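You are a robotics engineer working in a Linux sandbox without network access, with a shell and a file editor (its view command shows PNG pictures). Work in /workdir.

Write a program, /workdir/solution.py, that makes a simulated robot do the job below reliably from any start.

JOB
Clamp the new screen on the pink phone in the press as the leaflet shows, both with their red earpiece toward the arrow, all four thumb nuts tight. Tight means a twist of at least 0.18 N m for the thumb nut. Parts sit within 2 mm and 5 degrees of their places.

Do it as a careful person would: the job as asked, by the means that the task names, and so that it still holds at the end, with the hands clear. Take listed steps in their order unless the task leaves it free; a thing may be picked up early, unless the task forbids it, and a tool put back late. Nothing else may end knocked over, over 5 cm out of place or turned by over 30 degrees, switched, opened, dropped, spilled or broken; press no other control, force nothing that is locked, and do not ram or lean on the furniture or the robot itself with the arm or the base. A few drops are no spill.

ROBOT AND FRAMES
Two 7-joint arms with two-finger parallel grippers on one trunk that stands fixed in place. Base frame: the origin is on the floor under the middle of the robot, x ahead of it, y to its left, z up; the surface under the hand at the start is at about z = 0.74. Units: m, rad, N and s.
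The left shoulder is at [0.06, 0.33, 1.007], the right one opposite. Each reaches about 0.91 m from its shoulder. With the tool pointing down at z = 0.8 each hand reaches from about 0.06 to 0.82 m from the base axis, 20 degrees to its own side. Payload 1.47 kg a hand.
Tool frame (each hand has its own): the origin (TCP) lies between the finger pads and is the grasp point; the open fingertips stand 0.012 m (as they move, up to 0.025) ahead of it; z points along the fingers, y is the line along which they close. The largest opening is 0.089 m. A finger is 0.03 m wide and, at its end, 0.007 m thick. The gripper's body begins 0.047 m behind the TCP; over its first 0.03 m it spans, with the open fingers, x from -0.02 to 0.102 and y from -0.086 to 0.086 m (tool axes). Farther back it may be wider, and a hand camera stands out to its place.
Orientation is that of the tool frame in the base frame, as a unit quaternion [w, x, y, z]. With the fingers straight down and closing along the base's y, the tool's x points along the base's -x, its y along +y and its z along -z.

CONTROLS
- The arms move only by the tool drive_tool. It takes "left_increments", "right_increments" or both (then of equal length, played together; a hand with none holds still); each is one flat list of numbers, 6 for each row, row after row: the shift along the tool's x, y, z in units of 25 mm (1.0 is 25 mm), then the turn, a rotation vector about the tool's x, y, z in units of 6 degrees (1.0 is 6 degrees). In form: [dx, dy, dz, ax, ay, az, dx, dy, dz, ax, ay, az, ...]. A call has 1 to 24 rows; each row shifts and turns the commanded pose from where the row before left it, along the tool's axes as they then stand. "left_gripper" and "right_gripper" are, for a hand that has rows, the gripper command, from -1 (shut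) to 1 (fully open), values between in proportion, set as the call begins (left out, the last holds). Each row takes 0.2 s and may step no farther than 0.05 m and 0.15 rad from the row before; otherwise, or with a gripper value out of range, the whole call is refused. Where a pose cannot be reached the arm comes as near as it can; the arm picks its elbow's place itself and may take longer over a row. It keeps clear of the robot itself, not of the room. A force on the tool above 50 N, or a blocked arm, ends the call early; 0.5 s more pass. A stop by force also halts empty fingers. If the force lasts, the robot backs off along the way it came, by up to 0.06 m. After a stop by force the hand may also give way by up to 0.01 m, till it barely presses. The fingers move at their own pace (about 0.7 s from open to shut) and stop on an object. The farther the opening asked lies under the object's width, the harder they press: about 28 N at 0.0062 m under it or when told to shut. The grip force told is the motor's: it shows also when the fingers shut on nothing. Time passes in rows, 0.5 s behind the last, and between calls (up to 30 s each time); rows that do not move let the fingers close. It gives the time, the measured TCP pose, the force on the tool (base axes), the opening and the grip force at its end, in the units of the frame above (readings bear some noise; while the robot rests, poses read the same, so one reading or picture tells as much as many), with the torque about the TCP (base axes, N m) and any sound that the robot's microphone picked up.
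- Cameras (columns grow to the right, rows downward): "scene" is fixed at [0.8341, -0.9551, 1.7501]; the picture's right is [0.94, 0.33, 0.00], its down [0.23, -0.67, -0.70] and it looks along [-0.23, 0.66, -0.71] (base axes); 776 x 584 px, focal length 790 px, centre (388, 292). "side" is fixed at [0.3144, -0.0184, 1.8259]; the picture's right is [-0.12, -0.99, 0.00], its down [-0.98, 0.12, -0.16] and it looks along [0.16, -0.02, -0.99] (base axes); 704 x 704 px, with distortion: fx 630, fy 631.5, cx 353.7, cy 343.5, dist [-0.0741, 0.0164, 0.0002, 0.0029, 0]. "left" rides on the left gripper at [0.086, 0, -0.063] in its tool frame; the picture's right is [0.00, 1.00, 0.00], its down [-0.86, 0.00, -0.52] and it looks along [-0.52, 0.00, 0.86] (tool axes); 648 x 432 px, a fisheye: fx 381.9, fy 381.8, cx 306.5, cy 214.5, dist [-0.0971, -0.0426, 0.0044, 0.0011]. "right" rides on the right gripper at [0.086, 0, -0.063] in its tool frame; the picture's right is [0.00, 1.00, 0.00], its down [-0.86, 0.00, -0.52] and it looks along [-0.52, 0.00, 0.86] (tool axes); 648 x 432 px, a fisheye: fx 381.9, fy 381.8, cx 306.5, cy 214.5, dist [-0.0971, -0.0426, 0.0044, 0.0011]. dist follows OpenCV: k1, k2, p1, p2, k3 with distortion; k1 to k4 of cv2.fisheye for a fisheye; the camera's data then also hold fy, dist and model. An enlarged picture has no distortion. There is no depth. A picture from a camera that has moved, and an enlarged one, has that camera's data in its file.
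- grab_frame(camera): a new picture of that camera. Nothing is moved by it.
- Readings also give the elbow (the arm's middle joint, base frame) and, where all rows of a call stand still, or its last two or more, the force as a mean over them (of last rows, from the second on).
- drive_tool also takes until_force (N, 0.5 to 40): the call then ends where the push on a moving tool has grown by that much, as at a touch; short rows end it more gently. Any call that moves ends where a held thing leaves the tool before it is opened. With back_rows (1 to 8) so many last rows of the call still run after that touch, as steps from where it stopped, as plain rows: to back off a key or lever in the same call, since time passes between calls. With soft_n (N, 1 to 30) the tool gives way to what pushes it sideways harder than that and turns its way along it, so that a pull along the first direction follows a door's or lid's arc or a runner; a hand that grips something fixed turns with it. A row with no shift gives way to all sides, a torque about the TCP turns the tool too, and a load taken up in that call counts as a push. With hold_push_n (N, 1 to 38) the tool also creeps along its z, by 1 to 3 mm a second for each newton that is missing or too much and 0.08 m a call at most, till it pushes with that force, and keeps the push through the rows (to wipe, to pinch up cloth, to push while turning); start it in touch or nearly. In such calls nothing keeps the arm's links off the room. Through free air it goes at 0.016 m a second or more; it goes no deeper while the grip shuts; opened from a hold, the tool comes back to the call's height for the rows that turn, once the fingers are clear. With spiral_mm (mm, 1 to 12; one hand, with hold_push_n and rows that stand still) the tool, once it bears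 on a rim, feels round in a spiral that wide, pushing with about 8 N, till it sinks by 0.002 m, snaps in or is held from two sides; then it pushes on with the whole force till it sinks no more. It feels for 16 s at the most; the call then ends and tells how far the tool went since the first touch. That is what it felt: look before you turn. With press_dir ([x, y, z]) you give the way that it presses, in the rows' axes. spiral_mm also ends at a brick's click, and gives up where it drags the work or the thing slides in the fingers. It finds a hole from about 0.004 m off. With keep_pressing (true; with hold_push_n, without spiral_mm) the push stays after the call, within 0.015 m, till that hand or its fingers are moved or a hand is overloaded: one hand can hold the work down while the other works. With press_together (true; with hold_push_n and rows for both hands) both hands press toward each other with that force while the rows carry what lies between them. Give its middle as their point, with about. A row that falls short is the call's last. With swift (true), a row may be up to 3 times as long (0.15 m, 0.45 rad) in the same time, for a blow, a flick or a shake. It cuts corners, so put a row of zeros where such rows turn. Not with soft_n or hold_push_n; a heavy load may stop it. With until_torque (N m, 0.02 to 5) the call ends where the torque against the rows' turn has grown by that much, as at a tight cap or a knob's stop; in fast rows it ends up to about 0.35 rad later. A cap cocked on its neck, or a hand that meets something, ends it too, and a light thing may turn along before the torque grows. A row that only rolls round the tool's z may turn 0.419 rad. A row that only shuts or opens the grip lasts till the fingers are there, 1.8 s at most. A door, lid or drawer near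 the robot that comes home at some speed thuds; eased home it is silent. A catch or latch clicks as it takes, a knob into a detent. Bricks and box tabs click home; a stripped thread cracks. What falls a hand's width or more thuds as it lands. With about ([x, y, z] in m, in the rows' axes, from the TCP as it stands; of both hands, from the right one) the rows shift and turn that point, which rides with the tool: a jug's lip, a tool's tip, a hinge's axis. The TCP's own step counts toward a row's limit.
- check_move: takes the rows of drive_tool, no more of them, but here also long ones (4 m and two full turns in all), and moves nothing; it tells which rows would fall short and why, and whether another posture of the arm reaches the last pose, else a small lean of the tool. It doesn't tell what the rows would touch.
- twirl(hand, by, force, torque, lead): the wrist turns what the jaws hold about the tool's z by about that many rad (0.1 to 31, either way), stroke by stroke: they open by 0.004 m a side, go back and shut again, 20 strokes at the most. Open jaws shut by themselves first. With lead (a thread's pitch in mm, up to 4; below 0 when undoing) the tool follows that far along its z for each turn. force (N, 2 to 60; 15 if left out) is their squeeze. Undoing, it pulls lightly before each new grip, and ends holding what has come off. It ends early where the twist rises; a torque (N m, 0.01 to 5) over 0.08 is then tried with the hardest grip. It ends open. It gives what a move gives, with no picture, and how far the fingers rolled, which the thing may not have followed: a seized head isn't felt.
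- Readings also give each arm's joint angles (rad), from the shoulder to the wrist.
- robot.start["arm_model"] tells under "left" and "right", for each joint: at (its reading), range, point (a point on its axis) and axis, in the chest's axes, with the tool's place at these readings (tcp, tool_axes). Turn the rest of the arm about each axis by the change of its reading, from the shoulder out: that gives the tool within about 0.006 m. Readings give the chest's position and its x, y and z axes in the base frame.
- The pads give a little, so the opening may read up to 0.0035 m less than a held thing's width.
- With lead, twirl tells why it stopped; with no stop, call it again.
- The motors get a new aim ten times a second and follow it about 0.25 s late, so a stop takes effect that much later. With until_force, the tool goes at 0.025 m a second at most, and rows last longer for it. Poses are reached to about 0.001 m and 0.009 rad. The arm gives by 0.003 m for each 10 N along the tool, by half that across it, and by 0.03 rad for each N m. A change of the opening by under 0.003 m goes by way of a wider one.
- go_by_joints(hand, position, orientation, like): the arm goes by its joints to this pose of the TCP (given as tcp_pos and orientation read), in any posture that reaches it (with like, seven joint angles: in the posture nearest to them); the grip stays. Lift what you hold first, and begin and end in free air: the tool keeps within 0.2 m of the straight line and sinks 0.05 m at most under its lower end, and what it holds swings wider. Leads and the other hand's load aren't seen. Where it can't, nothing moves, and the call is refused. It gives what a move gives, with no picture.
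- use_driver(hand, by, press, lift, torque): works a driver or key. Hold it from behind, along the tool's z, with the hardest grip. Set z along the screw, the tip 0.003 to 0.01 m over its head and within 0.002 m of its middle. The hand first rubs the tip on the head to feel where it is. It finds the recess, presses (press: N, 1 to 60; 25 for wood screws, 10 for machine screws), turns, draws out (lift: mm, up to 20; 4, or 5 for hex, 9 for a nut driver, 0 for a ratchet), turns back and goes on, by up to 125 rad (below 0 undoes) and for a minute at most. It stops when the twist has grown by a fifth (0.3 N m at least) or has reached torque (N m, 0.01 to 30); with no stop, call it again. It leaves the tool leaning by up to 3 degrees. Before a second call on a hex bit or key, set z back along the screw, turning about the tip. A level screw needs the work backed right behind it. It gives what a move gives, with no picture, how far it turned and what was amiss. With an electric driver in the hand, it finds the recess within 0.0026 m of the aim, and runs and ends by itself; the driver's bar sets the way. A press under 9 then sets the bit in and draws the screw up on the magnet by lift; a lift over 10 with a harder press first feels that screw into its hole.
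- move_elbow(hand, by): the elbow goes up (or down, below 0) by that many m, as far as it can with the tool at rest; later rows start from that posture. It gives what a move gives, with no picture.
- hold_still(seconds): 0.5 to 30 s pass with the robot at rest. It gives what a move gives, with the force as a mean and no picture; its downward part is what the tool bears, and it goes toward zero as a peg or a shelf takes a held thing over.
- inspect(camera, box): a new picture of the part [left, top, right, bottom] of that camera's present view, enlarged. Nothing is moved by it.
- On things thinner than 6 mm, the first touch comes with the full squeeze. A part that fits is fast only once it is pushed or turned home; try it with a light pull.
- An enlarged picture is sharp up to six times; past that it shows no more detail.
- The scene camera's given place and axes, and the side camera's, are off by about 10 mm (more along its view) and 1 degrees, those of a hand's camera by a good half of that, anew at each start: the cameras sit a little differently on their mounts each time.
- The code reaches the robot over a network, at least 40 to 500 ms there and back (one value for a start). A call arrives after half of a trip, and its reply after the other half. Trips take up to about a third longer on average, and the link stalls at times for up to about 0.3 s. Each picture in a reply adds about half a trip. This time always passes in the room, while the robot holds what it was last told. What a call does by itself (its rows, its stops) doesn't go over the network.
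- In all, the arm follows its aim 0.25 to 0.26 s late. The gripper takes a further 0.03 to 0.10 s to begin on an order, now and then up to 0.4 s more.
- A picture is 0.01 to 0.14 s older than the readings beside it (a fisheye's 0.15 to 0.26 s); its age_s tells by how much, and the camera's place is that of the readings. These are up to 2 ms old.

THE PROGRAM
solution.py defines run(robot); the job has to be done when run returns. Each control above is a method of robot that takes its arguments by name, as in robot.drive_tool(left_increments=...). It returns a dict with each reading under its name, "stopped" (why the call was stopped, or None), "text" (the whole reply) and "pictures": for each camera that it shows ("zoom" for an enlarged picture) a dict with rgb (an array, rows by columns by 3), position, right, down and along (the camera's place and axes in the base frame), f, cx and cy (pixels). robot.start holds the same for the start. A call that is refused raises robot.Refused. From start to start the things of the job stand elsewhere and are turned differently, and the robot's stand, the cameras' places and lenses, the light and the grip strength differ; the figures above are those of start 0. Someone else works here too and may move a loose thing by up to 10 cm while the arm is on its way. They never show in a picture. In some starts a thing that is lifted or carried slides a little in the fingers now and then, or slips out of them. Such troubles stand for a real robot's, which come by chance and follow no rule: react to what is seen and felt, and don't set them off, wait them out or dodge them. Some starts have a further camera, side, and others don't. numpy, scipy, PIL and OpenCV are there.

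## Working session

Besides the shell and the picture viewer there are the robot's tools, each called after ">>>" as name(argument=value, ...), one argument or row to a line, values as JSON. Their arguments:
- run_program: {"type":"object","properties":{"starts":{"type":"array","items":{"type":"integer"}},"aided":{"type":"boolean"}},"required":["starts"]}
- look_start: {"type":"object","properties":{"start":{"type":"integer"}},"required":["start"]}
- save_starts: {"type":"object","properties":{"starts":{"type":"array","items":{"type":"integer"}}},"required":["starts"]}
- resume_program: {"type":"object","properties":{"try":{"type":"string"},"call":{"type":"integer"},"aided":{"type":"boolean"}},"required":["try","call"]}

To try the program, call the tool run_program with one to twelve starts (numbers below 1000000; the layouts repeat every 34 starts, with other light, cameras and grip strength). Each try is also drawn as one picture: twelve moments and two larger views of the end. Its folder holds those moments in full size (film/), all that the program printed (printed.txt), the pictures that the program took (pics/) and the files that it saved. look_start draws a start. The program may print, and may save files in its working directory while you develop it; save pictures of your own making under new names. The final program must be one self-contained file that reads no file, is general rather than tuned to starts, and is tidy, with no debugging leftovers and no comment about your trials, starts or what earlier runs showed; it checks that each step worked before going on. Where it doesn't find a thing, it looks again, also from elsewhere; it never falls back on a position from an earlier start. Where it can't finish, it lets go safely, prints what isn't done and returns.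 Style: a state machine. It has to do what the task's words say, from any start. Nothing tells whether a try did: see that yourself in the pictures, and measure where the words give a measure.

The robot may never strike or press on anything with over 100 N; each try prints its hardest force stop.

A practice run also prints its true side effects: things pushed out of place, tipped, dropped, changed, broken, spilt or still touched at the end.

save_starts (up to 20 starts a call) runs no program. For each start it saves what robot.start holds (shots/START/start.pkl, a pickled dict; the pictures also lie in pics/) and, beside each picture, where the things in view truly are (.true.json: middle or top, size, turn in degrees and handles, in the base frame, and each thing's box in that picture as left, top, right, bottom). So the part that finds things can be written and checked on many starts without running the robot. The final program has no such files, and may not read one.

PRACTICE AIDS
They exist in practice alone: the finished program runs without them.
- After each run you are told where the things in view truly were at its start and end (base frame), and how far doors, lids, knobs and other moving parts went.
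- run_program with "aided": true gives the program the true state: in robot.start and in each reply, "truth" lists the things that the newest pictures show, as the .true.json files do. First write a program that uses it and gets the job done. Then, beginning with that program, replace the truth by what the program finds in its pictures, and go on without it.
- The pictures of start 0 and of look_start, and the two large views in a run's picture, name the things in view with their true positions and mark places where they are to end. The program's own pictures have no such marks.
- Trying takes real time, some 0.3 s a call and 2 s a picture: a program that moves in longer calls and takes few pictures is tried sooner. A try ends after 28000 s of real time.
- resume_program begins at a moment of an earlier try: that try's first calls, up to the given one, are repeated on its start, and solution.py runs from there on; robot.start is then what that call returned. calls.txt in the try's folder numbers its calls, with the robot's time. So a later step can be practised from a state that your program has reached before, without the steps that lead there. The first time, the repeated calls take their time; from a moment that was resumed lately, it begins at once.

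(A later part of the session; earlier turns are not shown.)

```bash
cd /workdir; cat src/e_job.py
```

```text
# ---------------------------------------------------------------- the job

class State(Enum):
    SURVEY = auto()
    CALIBRATE = auto()
    NEXT_PART = auto()
    FIND = auto()
    APPROACH = auto()
    GRASP = auto()
    CARRY = auto()
    SET_ASIDE = auto()
    SEAT = auto()
    START_NUT = auto()
    RUN_DOWN = auto()
    CHECK = auto()
    TIGHTEN = auto()
    PROVE = auto()
    RECOVER = auto()
    GIVE_UP = auto()
    PARK = auto()
    END = auto()


SETBACKS_A_PART = 20
SNUG_TWIST, TIGHT_TWIST, PROOF_TWIST = 0.06, 0.27, 0.26     # N m
CONFIRMED = 0.4         # the share of a thing's edges that a view must show


class Job:
    """The state machine: each state is a method that returns the next state."""

    def __init__(self, robot):
        self.robot = robot
        self.arms = [Arm(robot, hand) for hand in ('left', 'right')]
        self.bench = Bench()
        self.views = []         # the wide views so far
        self.failed = []        # arm and tool pose of each grasp that failed
        self.setbacks = 0
        self.calibrated = False
        self.kind = None        # the part in work
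        self.pose = None        # where it is believed to be
        self.tool = None        # the pose planned for the tool
        self.seat_pose = None   # where it is to go
        self.tight = set()      # the studs whose nuts have proved tight

    def run(self):
        state = State.SURVEY
        while state is not State.END:
            try:
                state = getattr(self, state.name.lower())()
            except (Trouble, self.robot.Refused) as trouble:
                print(f'{state.name}: {trouble}')
                self.setbacks += 1
                state = {State.GIVE_UP: State.PARK, State.PARK: State.END}.get(state, State.RECOVER)
            if self.setbacks > SETBACKS_A_PART:
                self.setbacks = 0
                state = State.GIVE_UP
        missing = [kind.name for kind in STACK[len(self.bench.fitted):]]
        if len(self.tight) < len(STUDS):
            missing.append(f'{len(STUDS) - len(self.tight)} tight thumb nuts')
        print('not done: ' + ', '.join(missing) if missing else 'the screen is clamped')

    # ------------------------------------------------------------ moving

    def move(self, arm, goal):
        arm.follow(route(arm, goal, Obstacles(self.bench)))
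        if arm.read('elbow')[2] < arm.shoulder[2] - 0.03:
            arm.reading = self.robot.move_elbow(hand=arm.hand, by=0.15)
        arm.settle(goal, 4 * MM)

    def go_home(self, arm):
        try:
            if not close(arm.tool, arm.home, 0.03):
                self.move(arm, arm.home)
        finally:
            if arm.is_twisted and arm.tool[2, 3] > self.bench.z + 0.17:
                arm.untwist()

    def travel(self, arm, goal):
        """Bring an arm to a pose, after the other one has made room."""
        for other in self.arms:
            if other is not arm or (arm.is_twisted and not arm.load):
                self.go_home(other)
        self.arm = arm
        self.move(arm, goal)

    def go_and_face(self, place):
        """Point the nearer hand's camera at a place, from another side after each setback."""
        arm = min(self.arms, key=lambda arm: norm(place - arm.shoulder))
        tools = viewpoints(arm, place, Obstacles(self.bench), 1 + self.setbacks % 3)
        if tools:
            self.travel(arm, tools[self.setbacks % len(tools)])
        return bool(tools)

    def gap(self, pose):
        """How far what is held is above a pose."""
        return (self.arm.tool @ self.arm.hold)[2, 3] - pose[2, 3]

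    def lower(self, way, force):
        """Lower what is held until it touches."""
        self.arm.follow([raised(self.arm.tool, -way)], step=2 * MM, until_force=force)

    def press_down(self, poses, force, **options):
        down = (-self.arm.tool[2, :3]).tolist()
        self.arm.follow(poses, hold_push_n=force, press_dir=down, **options)

    def let_go(self, back=0.06):
        """Open the fingers a little and draw back along them."""
        arm = self.arm
        arm.open_to(self.kind.width + 2 * FINGER_ROOM)
        arm.follow([arm.drawn_in(backed(arm.tool, length)) for length in (0.015, back)], step=0.02)

    def get_clear(self):
        """Lift the hand from the work, and let go of what does not come along."""
        arm = self.arm
        if arm.load:
            lift = np.clip(self.bench.z + STUD_TOP + 0.012 - (arm.tool @ arm.hold)[2, 3], 0, 0.04)
            if not arm.follow([arm.drawn_in(raised(arm.tool, lift))], step=5 * MM, until_force=15):
                return
        if self.kind and arm.tool[2, 3] < self.bench.z + 0.13:
            self.let_go(0.08)

    def straddle(self, nut):
        """Bring open fingers round a nut that is on its stud."""
        arm, tool = plan_nut_grip(sorted(self.arms, key=lambda arm: arm is not self.arm), nut)
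        self.travel(arm, arm.drawn_in(backed(tool, 0.03)))
        arm.open_to(NUT.width + 3 * FINGER_ROOM)
        arm.settle(backed(tool, 0.015), 1.5 * MM)
        if arm.settle(tool, 0.5 * MM, step=5 * MM, until_force=5):
            raise Trouble('the fingers met something beside a nut')

    def twirl(self, angle, twist):
        """Turn a nut by an angle, or until it resists with a twist."""
        arm = self.arm
        for _ in range(8):
            arm.reading = self.robot.twirl(hand=arm.hand, by=float(np.clip(angle, 0.5, 31)),
                                           force=15, torque=twist, lead=PITCH / MM)
            angle -= abs(arm.reading['fingers rolled'])
            if angle < 1 or arm.reading['stopped']:
                break

    # ------------------------------------------------------------ the press

    def nuts(self):
        return [pose for kind, pose in self.bench.fitted if kind is NUT]

    def on_studs(self, height):
        return [self.bench.press @ frame((*place, height)) for place in STUDS]

    def stack_height(self):
        return PRESS.height + sum(kind.height for kind, _ in self.bench.fitted if kind is not NUT)

    def seats(self):
        """The poses in which the part in work may go into the press."""
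        if self.kind is NUT:
            free = [tip for tip in self.on_studs(STUD_TOP)
                    if all(distance(tip, nut) > 0.03 for nut in self.nuts())]
            return [tip @ yawed(yaw * DEG) for tip in free for yaw in range(0, 360, 30)]
        return [self.bench.press @ frame((0, 0, self.stack_height()), (0, 0, k * np.pi))
                for k in range(self.kind.symmetry)]

    def is_on_stud(self):
        """Whether the part in work is an upright nut on a free stud, which is then its seat."""
        for tip in self.seats() if self.kind is NUT and tilt_of(self.pose) < 7 * DEG else []:
            x, y, z = (inv(tip) @ self.pose)[:3, 3]
            if np.hypot(x, y) < 2.5 * MM and -10 * MM < z < 4 * MM:
                self.seat_pose = tip
                return True
        return False

    # ------------------------------------------------------------ looking

    def remember(self, view):
        self.bench.take_in(view, self.bench.in_sight(view) if self.calibrated else True)
        self.views.append(view)
        return view

    def forget_part(self, views):
        """Take the part in work out of views that show it where it no longer is."""
        points = apply(self.pose, self.kind.hull)
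        middle = points.mean(0)
        for view in views:
            view.blot_out(middle + (points - middle) * (1 + 6 * MM / self.kind.radius))

    def spot(self, view):
        """Where a view shows the part in work, on the bench or astray on the press.

        Of several, the one near the place where it was last known counts.
        """
        kind, bench = self.kind, self.bench
        levels = [(BOARD_HEIGHT / 2 if kind in (NUT, PLATE) else 10 * MM, bench.in_sight(view))]
        if self.pose is not None and view is self.views[-1]:
            on_press = inside(apply(bench.press, PRESS.hull), kind.radius)
            for nut in self.nuts():
                on_press &= ~bench.covered_by(NUT, nut, view)
            levels.append((max(self.stack_height() + 3 * MM, PIN_TOP), on_press))
        found = []
        for level, allowed in levels:
            for score, rough in search(kind, view, bench.z + level, allowed):
                pose, share = fit(kind, rough, view, 10 * MM, 5 * MM, 5 * DEG)
                away = 0 if self.pose is None else norm((rough - self.pose)[:2, 3])
                if (share > 0.3 and score + share > 1.2) or (kind is NUT and score > 0.85):
                    found.append((score + share - 10 * max(0.0, away - 0.02),
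                                  rough if kind is NUT else pose))
        return max(found, key=lambda item: item[0])[1] if found else None

    def measure_lying(self, guess):
        """How the part lies near a guess, and the share of its edges that confirm it."""
        kind = self.kind
        view = self.arm.look_closely(kind, guess, 12 * MM)
        pose, share = measure(kind, guess, ways_to_lie(kind, guess), view)
        if kind is NUT:
            # A view tells a small thing's distance poorly, but nothing lies below the bench.
            ray, sunk = view.ray_to(pose), self.bench.z - apply(pose, NUT.hull)[:, 2].min()
            tilt = tilt_of(pose)
            tilt = np.round(tilt / (90 * DEG)) * 90 * DEG if is_steady(pose) else tilt
            heading = np.arctan2(pose[1, 2], pose[0, 2]) * (np.sin(tilt) > 0.01)
            pose = NUT.lying(NUT.middle(pose) + ray / ray[2] * max(0.0, sunk), tilt, heading)
        return pose, share

    def measure_hold(self):
        """See how the part sits in the fingers, where it may have slid or swung."""
        arm, kind = self.arm, self.kind
        view = arm.look_closely(kind, arm.tool @ arm.hold, 14 * MM)
        tips = frame((0, 0, fingertip(kind.width) - 3 * MM))
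        holds = [tips @ frame((shift * MM, 0, 0), (0, swing * DEG, 0)) @ inv(tips) @ arm.hold
                 for shift, swing in product((-1, 0, 1) * np.array(5 if kind is NUT else 12),
                                             (-24, -10, 0, 10, 24))]
        holds += [NUT.flipped(arm.hold)] * (kind is NUT)
        guess = view.tool @ arm.hold
        pose, share = measure(kind, guess, view.tool @ holds, view)
        if share < CONFIRMED:
            raise Trouble(f'the {kind.name} does not show clearly in the fingers')
        if kind is NUT:     # its distance shows poorly, so the former estimate counts half
            ray = view.ray_to(pose)
            pose = frame(ray * (ray @ (NUT.middle(guess) - NUT.middle(pose))) / 2) @ pose
        self.pose, arm.hold = pose, inv(view.tool) @ pose

    # ------------------------------------------------------------ states

    def survey(self):
        """Find the press and the leaflet roughly."""
        everywhere = np.ones(GRID.shape[:2], bool)
        found = [(score, *fit(PRESS, rough, view, 10 * MM, 4 * MM, 2 * DEG))
                 for view in [self.remember(arm.look()) for arm in self.arms]
                 for score, rough in search(PRESS, view, BENCH_Z, everywhere)[:3]]
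        score, pose, share = max(found, key=lambda f: 2 * f[0] + f[2], default=(0, None, 0))
        self.bench.find_leaflet()
        if score < 0.85 or share < 0.5 or self.bench.leaflet is None:
            raise Trouble('the press or the leaflet is not in sight')
        yaw = np.arctan2(pose[1, 0], pose[0, 0])
        self.bench.press = frame((*pose[:2, 3], BENCH_Z), (0, 0, yaw))
        return State.CALIBRATE

    def calibrate(self):
        """Look at the press from several sides with each hand, and adjust cameras and press."""
        bench, enlarged = self.bench, []
        for arm in self.arms:
            self.go_home(arm)
        for arm in self.arms[::-1]:
            for tool in viewpoints(arm, bench.press[:3, 3], Obstacles(bench), 5):
                self.travel(arm, tool)
                enlarged.append(arm.look_closely(PRESS, bench.press, 20 * MM))
                self.views.append(arm.look())
        for _ in range(2):
            bench.press, error = calibrate(enlarged, bench.press)
        if error > 0.3 * MM:
            raise Trouble('the views of the press do not agree')
        bench.z, bench.detail[:] = bench.press[2, 3], 0
        for view in self.views:
            bench.take_in(view, ageing=1.0)
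        bench.find_leaflet()
        self.calibrated = True
        return State.NEXT_PART

    def next_part(self):
        parts = STACK + [NUT] * len(STUDS)
        self.setbacks, self.failed, self.pose = 0, [], None
        if len(self.bench.fitted) == len(parts):
            return State.TIGHTEN
        self.kind = parts[len(self.bench.fitted)]
        return State.FIND

    def new_views(self):
        """Look over the bench patch by patch, beginning where the part was last known."""
        last = self.bench.press if self.pose is None else self.pose
        patches = [np.array([x, y, self.bench.z])
                   for x, y in product((0.4, 0.6, 0.8), np.linspace(-0.35, 0.45, 5))]
        for place in sorted(patches + [last[:3, 3]], key=lambda p: norm(p - last[:3, 3])):
            if self.go_and_face(place):
                yield self.remember(self.arm.look())

    def find(self):
        """Seek the part in the views so far, newest first, then in new ones."""
        for view in chain(self.views[::-1], self.new_views()):
            pose = self.spot(view)
            if pose is not None:
                self.pose = pose
                return State.APPROACH
        raise Trouble(f'the {self.kind.name} is nowhere in sight')

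    def approach(self):
        """Hover over the part and measure it there, until the planned grasp lies right ahead."""
        kind, bench, view = self.kind, self.bench, None
        for attempt in range(6):
            # What lies round the part counts only once it has been seen from nearby.
            without = (bench.covered_by(kind, self.pose, view) if view
                       else inside(apply(self.pose, kind.hull), 0.07))
            arm, self.tool = plan_grasp(self.arms, kind, self.pose, self.seats(),
                                        Obstacles(bench, without), self.failed,
                                        attempt ** 2 + 1 if view else 0)
            if arm:
                hover = arm.drawn_in(backed(self.tool, HOVER))
                if view and arm is self.arm and close(arm.tool, hover, 0.03):
                    return State.GRASP
                self.failed.append((arm, self.tool))
                self.travel(arm, hover)
                self.failed.pop()
            elif view or not self.go_and_face(self.pose[:3, 3]):
                raise Trouble(f'the {kind.name} lies where no grasp fits')
            view = self.remember(self.arm.look())
            rough = self.spot(view)
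            if rough is not None and norm(kind.middle(rough) - kind.middle(self.pose)) > 0.03:
                self.forget_part(self.views[:-1])
                self.pose, view = rough, None
                continue
            pose, share = self.measure_lying(self.pose if rough is None else rough)
            if share < (0.62 if rough is None or kind is NUT else CONFIRMED):
                self.forget_part(self.views)
                raise Trouble(f'the {kind.name} is no longer there')
            self.pose = pose
            if self.is_on_stud():
                self.setbacks += 1
                return State.RUN_DOWN
        raise Trouble(f'no steady view of the {kind.name}')

    def grasp(self):
        """Make sure that the part is still there, take it and lift it."""
        arm, kind = self.arm, self.kind
        self.failed.append((arm, self.tool))
        arm.open_to(kind.width + 2 * FINGER_ROOM)
        arm.settle(backed(self.tool, 0.025), 0.8 * MM, until_force=5)
        view = arm.look_closely(kind, self.pose, 12 * MM)
        seen, share = fit_closely(kind, self.pose, view)
        shift = np.cross(kind.middle(seen) - kind.middle(self.pose), view.ray_to(seen))
        if share < 0.2 or (share > 0.5 and norm(shift) > 3.5 * MM):
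            self.forget_part(self.views)
            raise Trouble(f'the {kind.name} has been moved')
        if arm.settle(self.tool, 0.5 * MM, step=3 * MM, until_force=4):
            # Leave room for the fingertips, which swing forward as they close.
            swing = fingertip(kind.width) - fingertip(arm.opening)
            arm.follow([backed(arm.tool, swing + 0.5 * MM)])
            short = kind.middle(inv(arm.tool) @ self.pose)[2] - fingertip(kind.width)
            if short > MM and distance(arm.tool, self.tool) > 3 * MM:
                raise Trouble(f'the fingers met something beside the {kind.name}')
        arm.open_to(0)
        if abs(arm.opening - kind.width) > 4 * MM:
            raise Trouble(f'the fingers did not close on the {kind.name}')
        arm.load, arm.hold = kind, inv(arm.tool) @ self.pose
        self.forget_part(self.views)
        lifted = raised(arm.tool, 0.008)
        clear = backed(lifted, 0.017 + 0.05 * np.sin(slant(lifted)))
        if arm.follow([arm.drawn_in(lifted), arm.drawn_in(clear)], step=5 * MM, until_force=15):
            arm.open_to(kind.width + 2 * FINGER_ROOM)
            raise Trouble(f'the {kind.name} is held fast')
        self.failed.pop()
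        return State.CARRY

    def carry(self):
        """Decide by the hold whether the part can go straight to the press."""
        arm = self.arm
        try:
            self.measure_hold()
        except Trouble:
            return State.SET_ASIDE
        self.seat_pose = plan_seating(arm, self.kind, arm.hold, self.seats(), Obstacles(self.bench))
        return State.SET_ASIDE if self.seat_pose is None else State.SEAT

    def set_aside(self):
        """Put the part down where either hand can take it anew."""
        arm = self.arm
        self.setbacks += 1
        tool = plan_setting_aside(arm, self.arms, self.bench, Obstacles(self.bench))
        self.travel(arm, raised(tool, 0.03))
        self.lower(0.038, 4)
        self.pose = arm.tool @ arm.hold
        self.let_go()
        return State.APPROACH

    def seat(self):
        """Line the part up just over the pins or studs, and lower it home."""
        arm, kind, seat = self.arm, self.kind, self.seat_pose
        entry = self.bench.z + (STUD_TOP if kind in (PLATE, NUT) else PIN_TOP) - seat[2, 3]
        self.travel(arm, raised(seat, entry + 0.012) @ inv(arm.hold))
        self.measure_hold()
        for _ in range(3):
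            if plan_seating(arm, kind, arm.hold, [seat], Obstacles(self.bench)) is None:
                self.setbacks += 1
                return State.CARRY
            arm.settle(raised(seat, entry + 3 * MM) @ inv(arm.hold), 0.3 * MM, until_force=4)
            self.measure_hold()
            miss = inv(seat) @ self.pose
            if norm(miss[:2, 3]) < 0.8 * MM and askew(kind, miss) * kind.radius < 1 * MM:
                break
        self.lower(self.gap(seat) + 2.5 * MM, 4 if kind is NUT else 5)
        for way in ({'soft_n': 1.5}, {'spiral_mm': 3}) if kind is not NUT else ():
            if self.gap(seat) > 1.8 * MM:
                self.press_down([arm.tool] * 8, 6, **way)
                self.measure_hold()
        if abs(self.gap(seat)) > 3.5 * MM:
            raise Trouble(f'the {kind.name} does not go into its place')
        if kind is NUT:
            return State.START_NUT
        self.let_go()
        return State.CHECK

    def start_nut(self):
        """Press and turn the nut onto its thread, and try it with a light pull."""
        arm = self.arm
        self.press_down([arm.tool], 5)
        axis = frame((arm.tool @ arm.hold)[:3, 3])
        self.press_down([axis @ yawed(-turn) @ inv(axis) @ arm.tool
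                         for turn in np.linspace(0, START_TURN, 6)[1:]], 4)
        if self.gap(self.seat_pose) < -4 * MM:
            arm.hold = NUT.flipped(arm.hold)
            raise Trouble('the nut slides over the thread, so it is upside down')
        self.pose = arm.tool @ arm.hold
        if not arm.follow([raised(arm.tool, 9 * MM)], step=1 * MM, until_force=7):
            raise Trouble('the nut has not caught its thread')
        self.let_go(0.03)
        return State.RUN_DOWN

    def run_down(self):
        """Turn the nut down, but not onto the plate: one nut alone would tip it."""
        nut = raised(self.seat_pose, min(0.0, (self.pose - self.seat_pose)[2, 3]))
        way = nut[2, 3] - self.bench.z - self.stack_height()
        self.straddle(nut)
        self.twirl((way - 0.7 * MM) / PITCH * 2 * np.pi, SNUG_TWIST)
        self.let_go()
        return State.CHECK

    def check(self):
        """Look whether the part sits in its place."""
        kind, seat = self.kind, self.seat_pose
        place = raised(seat, self.bench.z + self.stack_height() - seat[2, 3])
        others = [raised(place, z * MM) for z in (6, 12, 18)] + [NUT.flipped(place)] * (kind is NUT)
        view = self.arm.look_closely(kind, place, 12 * MM)
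        self.pose, share = measure(kind, place, others, view)
        miss = inv(place) @ self.pose
        if (share < CONFIRMED or norm(miss[:2, 3]) > 1.7 * MM or miss[2, 3] > 3 * MM
                or askew(kind, miss) > 4.5 * DEG):
            if share >= CONFIRMED and self.is_on_stud():
                self.setbacks += 1
                return State.RUN_DOWN
            raise Trouble(f'the {kind.name} does not sit right')
        if kind in (PHONE, SCREEN) and not shows_earpiece(kind, self.pose, view):
            raise Trouble(f'the {kind.name} shows no earpiece toward the arrow')
        self.bench.fitted.append((kind, place))
        print(f'the {kind.name} is in place')
        return State.NEXT_PART

    def tighten(self):
        """Go round the nuts crosswise, first snug, then tight."""
        for twist, nut in product((SNUG_TWIST, TIGHT_TWIST), self.on_studs(self.stack_height())):
            self.straddle(nut)
            self.twirl(25, twist)
            self.let_go(0.025)
        return State.PROVE

    def prove(self):
        """Turn each nut on in small steps until the wrist, at rest, reads enough twist."""
        for stud, nut in enumerate(self.on_studs(self.stack_height())):
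            if stud in self.tight:
                continue
            self.straddle(nut)
            arm = self.arm
            arm.open_to(0)
            for _ in range(24):
                arm.follow([arm.tool @ yawed(0.05)] * 3)
                twist = -arm.tool[:3, 2] @ arm.read('ft_torque')
                if twist >= PROOF_TWIST:
                    break
            else:
                self.setbacks += 5
                raise Trouble('a nut is not yet tight')
            print(f'a thumb nut holds {twist:.2f} N m')
            self.tight.add(stud)
            self.let_go(0.025)
        return State.PARK

    def recover(self):
        """Get the hand clear, and take the work up again from what is now known."""
        arm = self.arm
        if not self.calibrated:
            for arm in self.arms:
                arm.follow([arm.drawn_in(frame((-0.03, -arm.side * 0.02, 0.03)) @ arm.tool)])
            return State.SURVEY
        self.get_clear()
        if arm.load:
            return State.CARRY
        if len(self.nuts()) == len(STUDS):
            return State.TIGHTEN
        self.remember(arm.look())
        return State.FIND

    def give_up(self):
        """Let go, and put down what is held."""
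        self.get_clear()
        if self.arm.load:
            self.set_aside()
        return State.PARK

    def park(self):
        for arm in self.arms if self.bench.press is not None else ():
            self.go_home(arm)
        return State.END


def askew(kind, miss):
    """The angle by which a part is off its place; a round one may be turned about its axis."""
    return norm(turn_of(miss)) if kind.symmetry else tilt_of(miss)


def run(robot):
    Job(robot).run()
```

```bash
cd /workdir; cat src/c_arm.py src/d_plan.py
```

```text
# ---------------------------------------------------------------- an arm

DOWN = np.diag([-1.0, 1.0, -1.0, 1.0])      # the fingers straight down, at yaw zero
WRIST_BACK, WRIST_ASIDE = 0.2467, 0.076     # from the TCP to the middle of the wrist
REACH = 0.646                               # from the shoulder to the middle of the wrist
WRIST_TURNS = (35 * DEG, 325 * DEG)         # the tool's yaw against the arm, clear of the stops
FULL_OPENING = 0.0889
HALF_FINGER = 15 * MM


class Trouble(Exception):
    """A step did not go as planned."""


def fingertip(opening):
    """How far the fingertips stand ahead of the TCP; they swing forward as they close."""
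    return np.sqrt(0.055 ** 2 - (opening / 2 - 0.0089) ** 2) - 0.0298


def finger_points(opening):
    tip, half = fingertip(opening), opening / 2
    return np.array([(x, side * (half + out * MM), tip - back * MM) for side in (1, -1)
                     for x in np.linspace(-HALF_FINGER, HALF_FINGER, 7)
                     for out, back in [(0, 0), (3.5, 0), (7, 0), (0, 12), (9, 12), (11, 25)]])


def body_points(opening):
    """Points on the finger links, the camera, the gripper's body and the wrist."""
    tip, half = fingertip(opening), opening / 2
    points = [(x, side * (half + out), tip - back) for side in (1, -1) for x in (-0.015, 0.015)
              for out, back in [(0.025, 0.04), (0.042, 0.055), (0.042, 0.07)]]
    points += list(product((0.04, 0.07, 0.104), (-0.022, 0.022), (-0.047, -0.1)))
    points += [(radius * np.cos(a), 1.15 * radius * np.sin(a), z) for a in np.arange(12) * 30 * DEG
               for radius, z in [(0.04, -0.08), (0.045, -0.13), (0.05, -0.19), (0.055, -0.26)]]
    points += [(0.055 * np.cos(a) - WRIST_ASIDE, y, 0.055 * np.sin(a) - WRIST_BACK)
               for a in np.arange(8) * 45 * DEG for y in (-0.05, 0.05)]
    return np.array(points)


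def slant(tool):
    """How far the fingers are from pointing straight down."""
    return np.pi - tilt_of(tool)


def split(tool):
    """A tool pose as its place, its lean from the vertical and its yaw."""
    axis = np.cross((0, 0, -1), tool[:3, 2])
    lean = axis * np.arctan2(norm(axis), -tool[2, 2]) / max(norm(axis), 1e-9)
    upright = frame(turn=-lean) @ tool @ DOWN
    return tool[:3, 3], lean, np.arctan2(upright[1, 0], upright[0, 0])


def joined(place, lean, yaw):
    return frame(place, lean) @ yawed(yaw) @ DOWN


def backed(tool, length):
    return tool @ frame((0, 0, -length))


class Arm:
    def __init__(self, robot, hand):
        self.robot, self.hand, self.reading = robot, hand, robot.start
        self.side = 1 if hand == 'left' else -1
        self.shoulder = np.add(robot.start['chest position'],
                               robot.start['arm_model'][hand]['point'][0])
        self.home = joined(self.shoulder + (0.5, self.side * 0.19, -0.06), np.zeros(3), np.pi)
        self.camera = Camera(robot.start['pictures'][hand], self.tool)
        self.load = None        # the kind in the fingers
        self.hold = None        # its pose in the tool's frame

    def read(self, name):
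        return self.reading[f'{self.hand}_{name}']

    @property
    def tool(self):
        w, x, y, z = self.read('orientation')
        return frame(self.read('tcp_pos'), Rotation.from_quat((x, y, z, w)).as_rotvec())

    @property
    def opening(self):
        return self.read('opening')

    @property
    def is_twisted(self):
        """Whether the upper arm or the forearm is rolled over, which costs reach."""
        joints = self.read('joint angles')
        return abs(joints[2]) > 1.4 or abs(joints[4]) > 1.8

    def untwist(self):
        like = [-self.side * self.bearing(self.tool), 0.3, 0, 1.6, 0, 1.3,
                self.wrist_turn(self.tool) - np.pi]
        self.reading = self.robot.go_by_joints(hand=self.hand, position=self.read('tcp_pos'),
                                               orientation=self.read('orientation'), like=like)

    def stretch(self, tool):
        """The distance from the shoulder to the wrist that a tool pose takes."""
        x, y, z = apply(inv(backed(tool, WRIST_BACK)), self.shoulder)
        return np.hypot(z, np.hypot(x, y) - WRIST_ASIDE)

    def bearing(self, tool):
        x, y, _ = backed(tool, WRIST_BACK)[:3, 3] - self.shoulder
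        return np.arctan2(y, x)

    def wrist_turn(self, tool):
        return self.side * (split(tool)[2] - self.bearing(tool)) % (2 * np.pi)

    def reaches(self, tool, spare=0.0):
        return (0.25 < self.stretch(tool) <= REACH - spare
                and WRIST_TURNS[0] < self.wrist_turn(tool) < WRIST_TURNS[1])

    def drawn_in(self, tool):
        """The pose, shifted toward the shoulder as far as the arm's reach demands."""
        inward = -np.array([np.cos(self.bearing(tool)), np.sin(self.bearing(tool)), 0])
        for _ in range(150):
            if self.stretch(tool) <= REACH:
                break
            tool = frame(inward * 2 * MM) @ tool
        return tool

    def sweep(self, start, goal):
        """The poses from start to goal, with the wrist turning the way that avoids its stops."""
        now = self.read('joint angles')[6] + np.pi
        turn = now + (self.wrist_turn(start) - now + np.pi) % (2 * np.pi) - np.pi
        (place, lean, yaw), (place_to, lean_to, _) = split(start), split(goal)
        yaw_to = (yaw + self.side * (self.wrist_turn(goal) - turn)
                  + self.bearing(goal) - self.bearing(start))
        count = int(max(distance(start, goal) / 0.03,
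                        (abs(yaw_to - yaw) + norm(lean_to - lean)) / 0.12)) + 1
        return [self.drawn_in(joined(place + (place_to - place) * t, lean + (lean_to - lean) * t,
                                     yaw + (yaw_to - yaw) * t))
                for t in np.linspace(0, 1, count + 1)]

    def follow(self, poses, step=0.04, **options):
        """Drive through the poses; returns whether a touch that was asked for ended the move."""
        rows, aims, last = [], [], self.tool
        for pose in poses:
            move = inv(last) @ pose
            count = int(max(norm(move[:3, 3]) / step, norm(turn_of(move)) / 0.14)) + 1
            turn = turn_of(move) / count
            rows += [np.r_[frame(turn=-k * turn)[:3, :3] @ move[:3, 3] / count / 0.025,
                           turn / (6 * DEG)] for k in range(count)]
            aims += [last @ frame(move[:3, 3] * (k + 1) / count, turn * (k + 1))
                     for k in range(count)]
            last = pose
        for first in range(0, len(rows), 24):
            options[f'{self.hand}_increments'] = np.ravel(rows[first:first + 24]).tolist()
            self.reading = self.robot.drive_tool(**options)
            if self.load and self.opening < self.load.width - 8 * MM:
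                name, self.load = self.load.name, None
                raise Trouble(f'the {name} has left the fingers')
            if self.reading['stopped']:
                if {'until_force', 'hold_push_n'} & set(options):
                    return True
                raise Trouble(f"the {self.hand} arm stopped: {self.reading['stopped']}")
            if 'hold_push_n' not in options and not close(self.tool, aims[:first + 24][-1], 0.02):
                raise Trouble(f'the {self.hand} arm cannot follow its way')
        return False

    def settle(self, goal, within=0.4 * MM, **options):
        """Close in on a pose by the readings; returns whether a touch came first."""
        for attempt in range(10):
            miss = inv(self.tool) @ goal
            shift, turn = miss[:3, 3], turn_of(miss)
            allowed = within * (1 + 0.15 * attempt)
            if norm(shift * (1, 1, 0.6)) < allowed and norm(turn) < 18 * allowed:
                break
            gain = 0.75 if attempt else 1.0
            if self.follow([self.tool @ frame(gain * shift, gain * turn)], **options):
                return True
        if distance(self.tool, goal) > 3 * MM + within:
            raise Trouble(f'the {self.hand} arm falls short of its aim')
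        return False

    def open_to(self, opening):
        command = float(np.clip(2 * opening / FULL_OPENING - 1, -1, 1))
        self.load = None
        self.reading = self.robot.drive_tool(**{f'{self.hand}_increments': [0.0] * 6,
                                                f'{self.hand}_gripper': command})

    def view_of(self, picture):
        return View(picture, self.camera, self.read('tcp_pos'), self.opening)

    def look(self):
        self.reading = self.robot.hold_still(seconds=0.5)
        return self.view_of(self.robot.grab_frame(camera=self.hand)['pictures'][self.hand])

    def look_closely(self, kind, pose, margin):
        """An enlarged view of a thing that is expected at a pose."""
        self.reading = self.robot.hold_still(seconds=0.5)
        rays = apply(inv(self.tool @ self.camera.mount) @ pose, kind.hull)
        pixels = to_pixels(self.camera.lens, rays)
        pad = margin * self.camera.lens['f'] / norm(rays, axis=1).mean()
        size = self.camera.size
        half = np.minimum(np.ptp(pixels, axis=0).max() / 2 + pad, size / 2)
        middle = np.clip((pixels.min(0) + pixels.max(0)) / 2, half, size - half)
        box = [int(v) for v in (*(middle - half), *(middle + half))]
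        return self.view_of(self.robot.inspect(camera=self.hand, box=box)['pictures']['zoom'])


# ---------------------------------------------------------------- planning

HOVER = 0.07            # from where a thing is looked at before it is grasped
FINGER_ROOM = 4.5 * MM  # between each open finger and the thing
LOOSE_TOP = 45 * MM     # no loose thing stands higher over the bench, wherever it is moved
START_TURN = 0.65       # rad by which a nut is turned onto its thread before it is let go
LEANS = (-30 * DEG, 55 * DEG)   # of the tool close to the bench; above zero, its camera rises
# The tilts at which a part comes to rest, from how far off it finds each, and the work left then.
RESTS = [(0.0, 45 * DEG, 0), (90 * DEG, 12 * DEG, 8), (180 * DEG, 40 * DEG, 25)]


class Obstacles:
    """The bench's heights, widened for the fingers, for the hand's body and for travel."""

    def __init__(self, bench, without=None):
        heights = bench.heights(without)
        self.bench = bench
        self.near, self.wide = grown(heights, 2 * MM), grown(heights, 8 * MM)
        self.far = np.maximum(grown(heights, 18 * MM), bench.z + LOOSE_TOP)

    def finger_gap(self, tool, opening):
        points = apply(tool, finger_points(opening))
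        return (points[:, 2] - look_up(self.near, points)).min()

    def leaflet_gap(self, tool, opening):
        return self.bench.leaflet_gap(apply(tool, hand_points(opening)))

    def body_is_clear(self, tool, opening):
        points = apply(tool, body_points(opening))
        return ((points[:, 2] - look_up(self.wide, points)).min() > 4 * MM
                and self.leaflet_gap(tool, opening) > 3 * MM)

    def way_is_clear(self, poses, points):
        swept = np.vstack([apply(pose, points) for pose in poses])
        return min((swept[:, 2] - look_up(self.far, swept)).min(),
                   self.bench.leaflet_gap(swept)) > 12 * MM


def hand_points(opening):
    return np.vstack([finger_points(opening), body_points(opening)])


def route(arm, goal, obstacles):
    """The lowest clear way to a pose: up, across and down."""
    start, points = arm.tool, hand_points(arm.opening)
    if arm.load:
        points = np.vstack([points, apply(arm.hold, arm.load.hull)])
    for z in min(start[2, 3], goal[2, 3]) + np.arange(0, 0.4, 0.005):
        across = arm.sweep(*(arm.drawn_in(raised(end, max(0, z - end[2, 3])))
                             for end in (start, goal)))
        between = [(a + b) / 2 for a, b in zip(across, across[1:])]
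        if obstacles.way_is_clear(across + between, points):
            return across + [goal]
    raise Trouble('there is no clear way')


def viewpoints(arm, target, obstacles, count):
    """Tool poses that look at a point from directions as unlike as the arm can reach."""
    points, options = hand_points(FULL_OPENING), []
    for yaw, pitch, roll in product(range(0, 360, 20), (-10, 10, 30), (-18, 0, 18)):
        turned = yawed(yaw * DEG) @ DOWN @ frame(turn=(roll * DEG, pitch * DEG, 0))
        camera = turned @ arm.camera.mount
        for length in (0.22, 0.27, 0.32):
            tool = frame(target - camera[:3, 3] - length * camera[:3, 2]) @ turned
            if arm.reaches(tool, 0.015) and obstacles.way_is_clear([raised(tool, -0.02)], points):
                cost = 4 * length + 0.1 * (slant(tool) - camera[2, 2])
                options.append((np.r_[2 * tool[2, :2], tool[:2, 0]], cost, tool))
                break
    chosen = []
    while options and len(chosen) < count:
        chosen.append(max(options, key=lambda option: min(
            [norm(option[0] - other[0]) for other in chosen] + [2]) - option[1]))
        options = [option for option in options if option is not chosen[-1]]
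    return sorted((tool for _, _, tool in chosen), key=arm.wrist_turn)


def plan_seating(arm, kind, hold, seats, obstacles, spare=0.0):
    """The seat that suits this arm and hold best; None if none does."""
    if slant(hold) > (35 if kind is NUT else 63) * DEG:
        return None
    tool_in_part, opening, options = inv(hold), kind.width + 2 * FINGER_ROOM, []
    for seat in seats:
        tools = [seat @ yawed(-turn) @ tool_in_part for turn in {0, START_TURN * (kind is NUT)}]
        if all(arm.reaches(raised(tool, 0.012), spare) and obstacles.body_is_clear(tool, opening)
               and obstacles.finger_gap(tool, opening) > -2 * MM for tool in tools):
            # Far studs go first, while it is still open which arm brings the next nut.
            far = norm(seat[:3, 3] - arm.shoulder) if kind is NUT else 0
            options.append((max(abs(arm.wrist_turn(tool) - np.pi) - 30 * far
                                + 40 * max(0.0, arm.stretch(tool) - 0.63) for tool in tools), seat))
    return min(options, key=lambda option: option[0])[1] if options else None


def plan_release(kind, hold):
    """The cost and the tool's lean of putting a part down as nearly upright as its hold allows.

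    A nut that is upside down thus comes to lie on its rim, and from there upright.
    """
    level = np.arctan2(hold[0, 2], -hold[2, 2])
    part, fingers, options = apply(hold, kind.hull), finger_points(kind.width), []
    for lean in [np.clip(level, *LEANS), *np.linspace(*LEANS, 18)]:
        up = np.array([np.sin(lean), 0, -np.cos(lean)])
        tilt = np.arccos(np.clip(up @ hold[:3, 2], -1, 1))
        drop = max(0.0, (part @ up).min() - (fingers @ up).min())
        cost = abs(lean) / (45 * DEG) + drop / (2 * MM)
        options += [(cost + work + abs(tilt - rest) / (15 * DEG), lean)
                    for rest, leeway, work in RESTS if abs(tilt - rest) < leeway]
    return min(options, default=(np.inf, 0.0))


def grips(kind, pose):
    """Tool poses that hold a part, with their costs; a round part allows the tool to lean."""
    if kind in (NUT, PLATE):
        leans = [sign * lean for lean in (3, 6, 12, *range(20, 180, 10)) for sign in (1, -1)]
        ways = [(0, shift, abs(shift) / 4) for shift in (0, 4, -4, 8, -8)]
        ways += [(lean, shift, abs(shift) / 5) for lean in leans for shift in (0, 9, -9)]
        yaws = range(0, 360, 10)
    else:
        ways = [(0, shift, abs(shift) / 12) for shift in (0, 7, -7, 15, -15, 30, -30)]
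        yaws = (0, 180)
    depth = kind.overlap - fingertip(kind.width)
    for yaw, (lean, shift, cost) in product(yaws, ways):
        tool = (pose @ frame(kind.waist * UP, yaw * DEG * UP) @ DOWN
                @ frame(turn=(0, lean * DEG, 0)) @ frame((shift * MM, 0, depth)))
        if slant(tool) < 63 * DEG:
            yield cost + abs(lean) / 18 + slant(tool) / (36 * DEG), tool


def fit_grip(kind, pose, tool, obstacles):
    """A grip, raised over what lies beside the part, and what that costs."""
    wide = kind.width + 2 * FINGER_ROOM
    lift = max(0.0, 0.5 * MM - min(obstacles.finger_gap(tool, opening)
                                   for opening in (wide, kind.width)))
    tool = raised(tool, lift)
    way = (backed(tool, back) for back in np.linspace(0, HOVER, 6))
    if lift > kind.overlap * (1 + abs(pose[2, 2])) / 2 or not all(
            obstacles.body_is_clear(step, wide) and obstacles.finger_gap(step, wide) > 0
            for step in way):
        return tool, np.inf
    return tool, 4 * lift / kind.overlap + 250 * max(0.0, 0.02 - obstacles.leaflet_gap(tool, wide))


def plan_grasp(arms, kind, pose, seats, obstacles, failed, inertia):
    """The best arm and tool pose to take a part with, or None twice if no grasp fits.

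    Grasps that have failed cost more, and so does, by the inertia, leaving the present hover.
    """
    best = (np.inf, None, None)
    for cost, tool in sorted(grips(kind, pose), key=lambda grip: grip[0]):
        if cost > best[0]:
            break
        tool, extra = fit_grip(kind, pose, tool, obstacles)
        hold = inv(tool) @ pose
        for arm in arms:
            if cost + extra >= best[0] or not (arm.reaches(tool)
                                               and arm.reaches(backed(tool, HOVER / 3))):
                continue
            total = (cost + extra + 0.5 * abs(arm.wrist_turn(tool) - np.pi)
                     + 40 * max(0.0, arm.stretch(tool) - 0.6)
                     + 60 * max(0.0, -arm.side * tool[1, 3] - 0.18)
                     + inertia * (not close(arm.tool, backed(tool, HOVER), 0.03))
                     + 6 * sum(hand is arm and close(other, tool, 0.03) for hand, other in failed))
            if total < best[0] and plan_seating(arm, kind, hold, seats, obstacles, 8 * MM) is None:
                total += 4 + plan_release(kind, hold)[0]
            best = min(best, (total, arm, tool), key=lambda plan: plan[0])
    return best[1:]


def plan_nut_grip(arms, nut):
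    """The first arm that reaches a nut on its stud, and its tool pose, leaning only if it must."""
    middle = NUT.middle(nut)
    for lean, arm in product(np.arange(8) * DEG, arms):
        turned = joined(middle, np.zeros(3), arm.bearing(frame(middle)) + np.pi)
        tool = backed(turned @ frame(turn=(0, lean, 0)), fingertip(NUT.width) - 5 * MM)
        if arm.reaches(tool, 0.01):
            return arm, tool
    raise Trouble('no arm reaches a stud')


def plan_setting_aside(arm, arms, bench, obstacles):
    """The tool's pose to put its load down on the bare mat, within easy reach of both arms."""
    kind = arm.load
    leaning = DOWN @ frame(turn=(0, plan_release(kind, arm.hold)[1], 0))
    points = apply(leaning, np.vstack([apply(arm.hold, kind.hull), finger_points(kind.width)]))
    leaning[:3, 3] = -np.r_[kind.middle(leaning @ arm.hold)[:2], points[:, 2].min()]
    room = cv2.distanceTransform((bench.heights() < bench.z + MM).astype(np.uint8),
                                 cv2.DIST_L2, 5)[::5, ::5] * CELL
    shoulders = np.array([other.shoulder[:2] for other in arms])

    def awkwardness(tool):
        return (abs(arm.wrist_turn(tool) - np.pi) / 2
                + (kind is not NUT) * norm(turn_of(inv(bench.press) @ tool @ arm.hold)))

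    for margin in (0.06, 0.04, 0.025, 0.01):
        places = GRID[::5, ::5][room > kind.radius + margin]
        for place in sorted(places, key=lambda p: norm(p - arm.tool[:2, 3])):
            if norm(place - shoulders, axis=1).max() > 0.66 or abs(place[1]) > 0.18:
                continue
            tools = [frame((*place, bench.z), k * 15 * DEG * UP) @ leaning for k in range(24)]
            for tool in sorted(tools, key=awkwardness):
                if (arm.reaches(tool, 0.02) and abs(arm.wrist_turn(tool) - np.pi) < 120 * DEG
                        and arm.stretch(tool) > 0.35
                        and obstacles.body_is_clear(raised(tool, 2 * MM), arm.opening)):
                    return tool
    raise Trouble(f'there is no free place for the {kind.name}')
```

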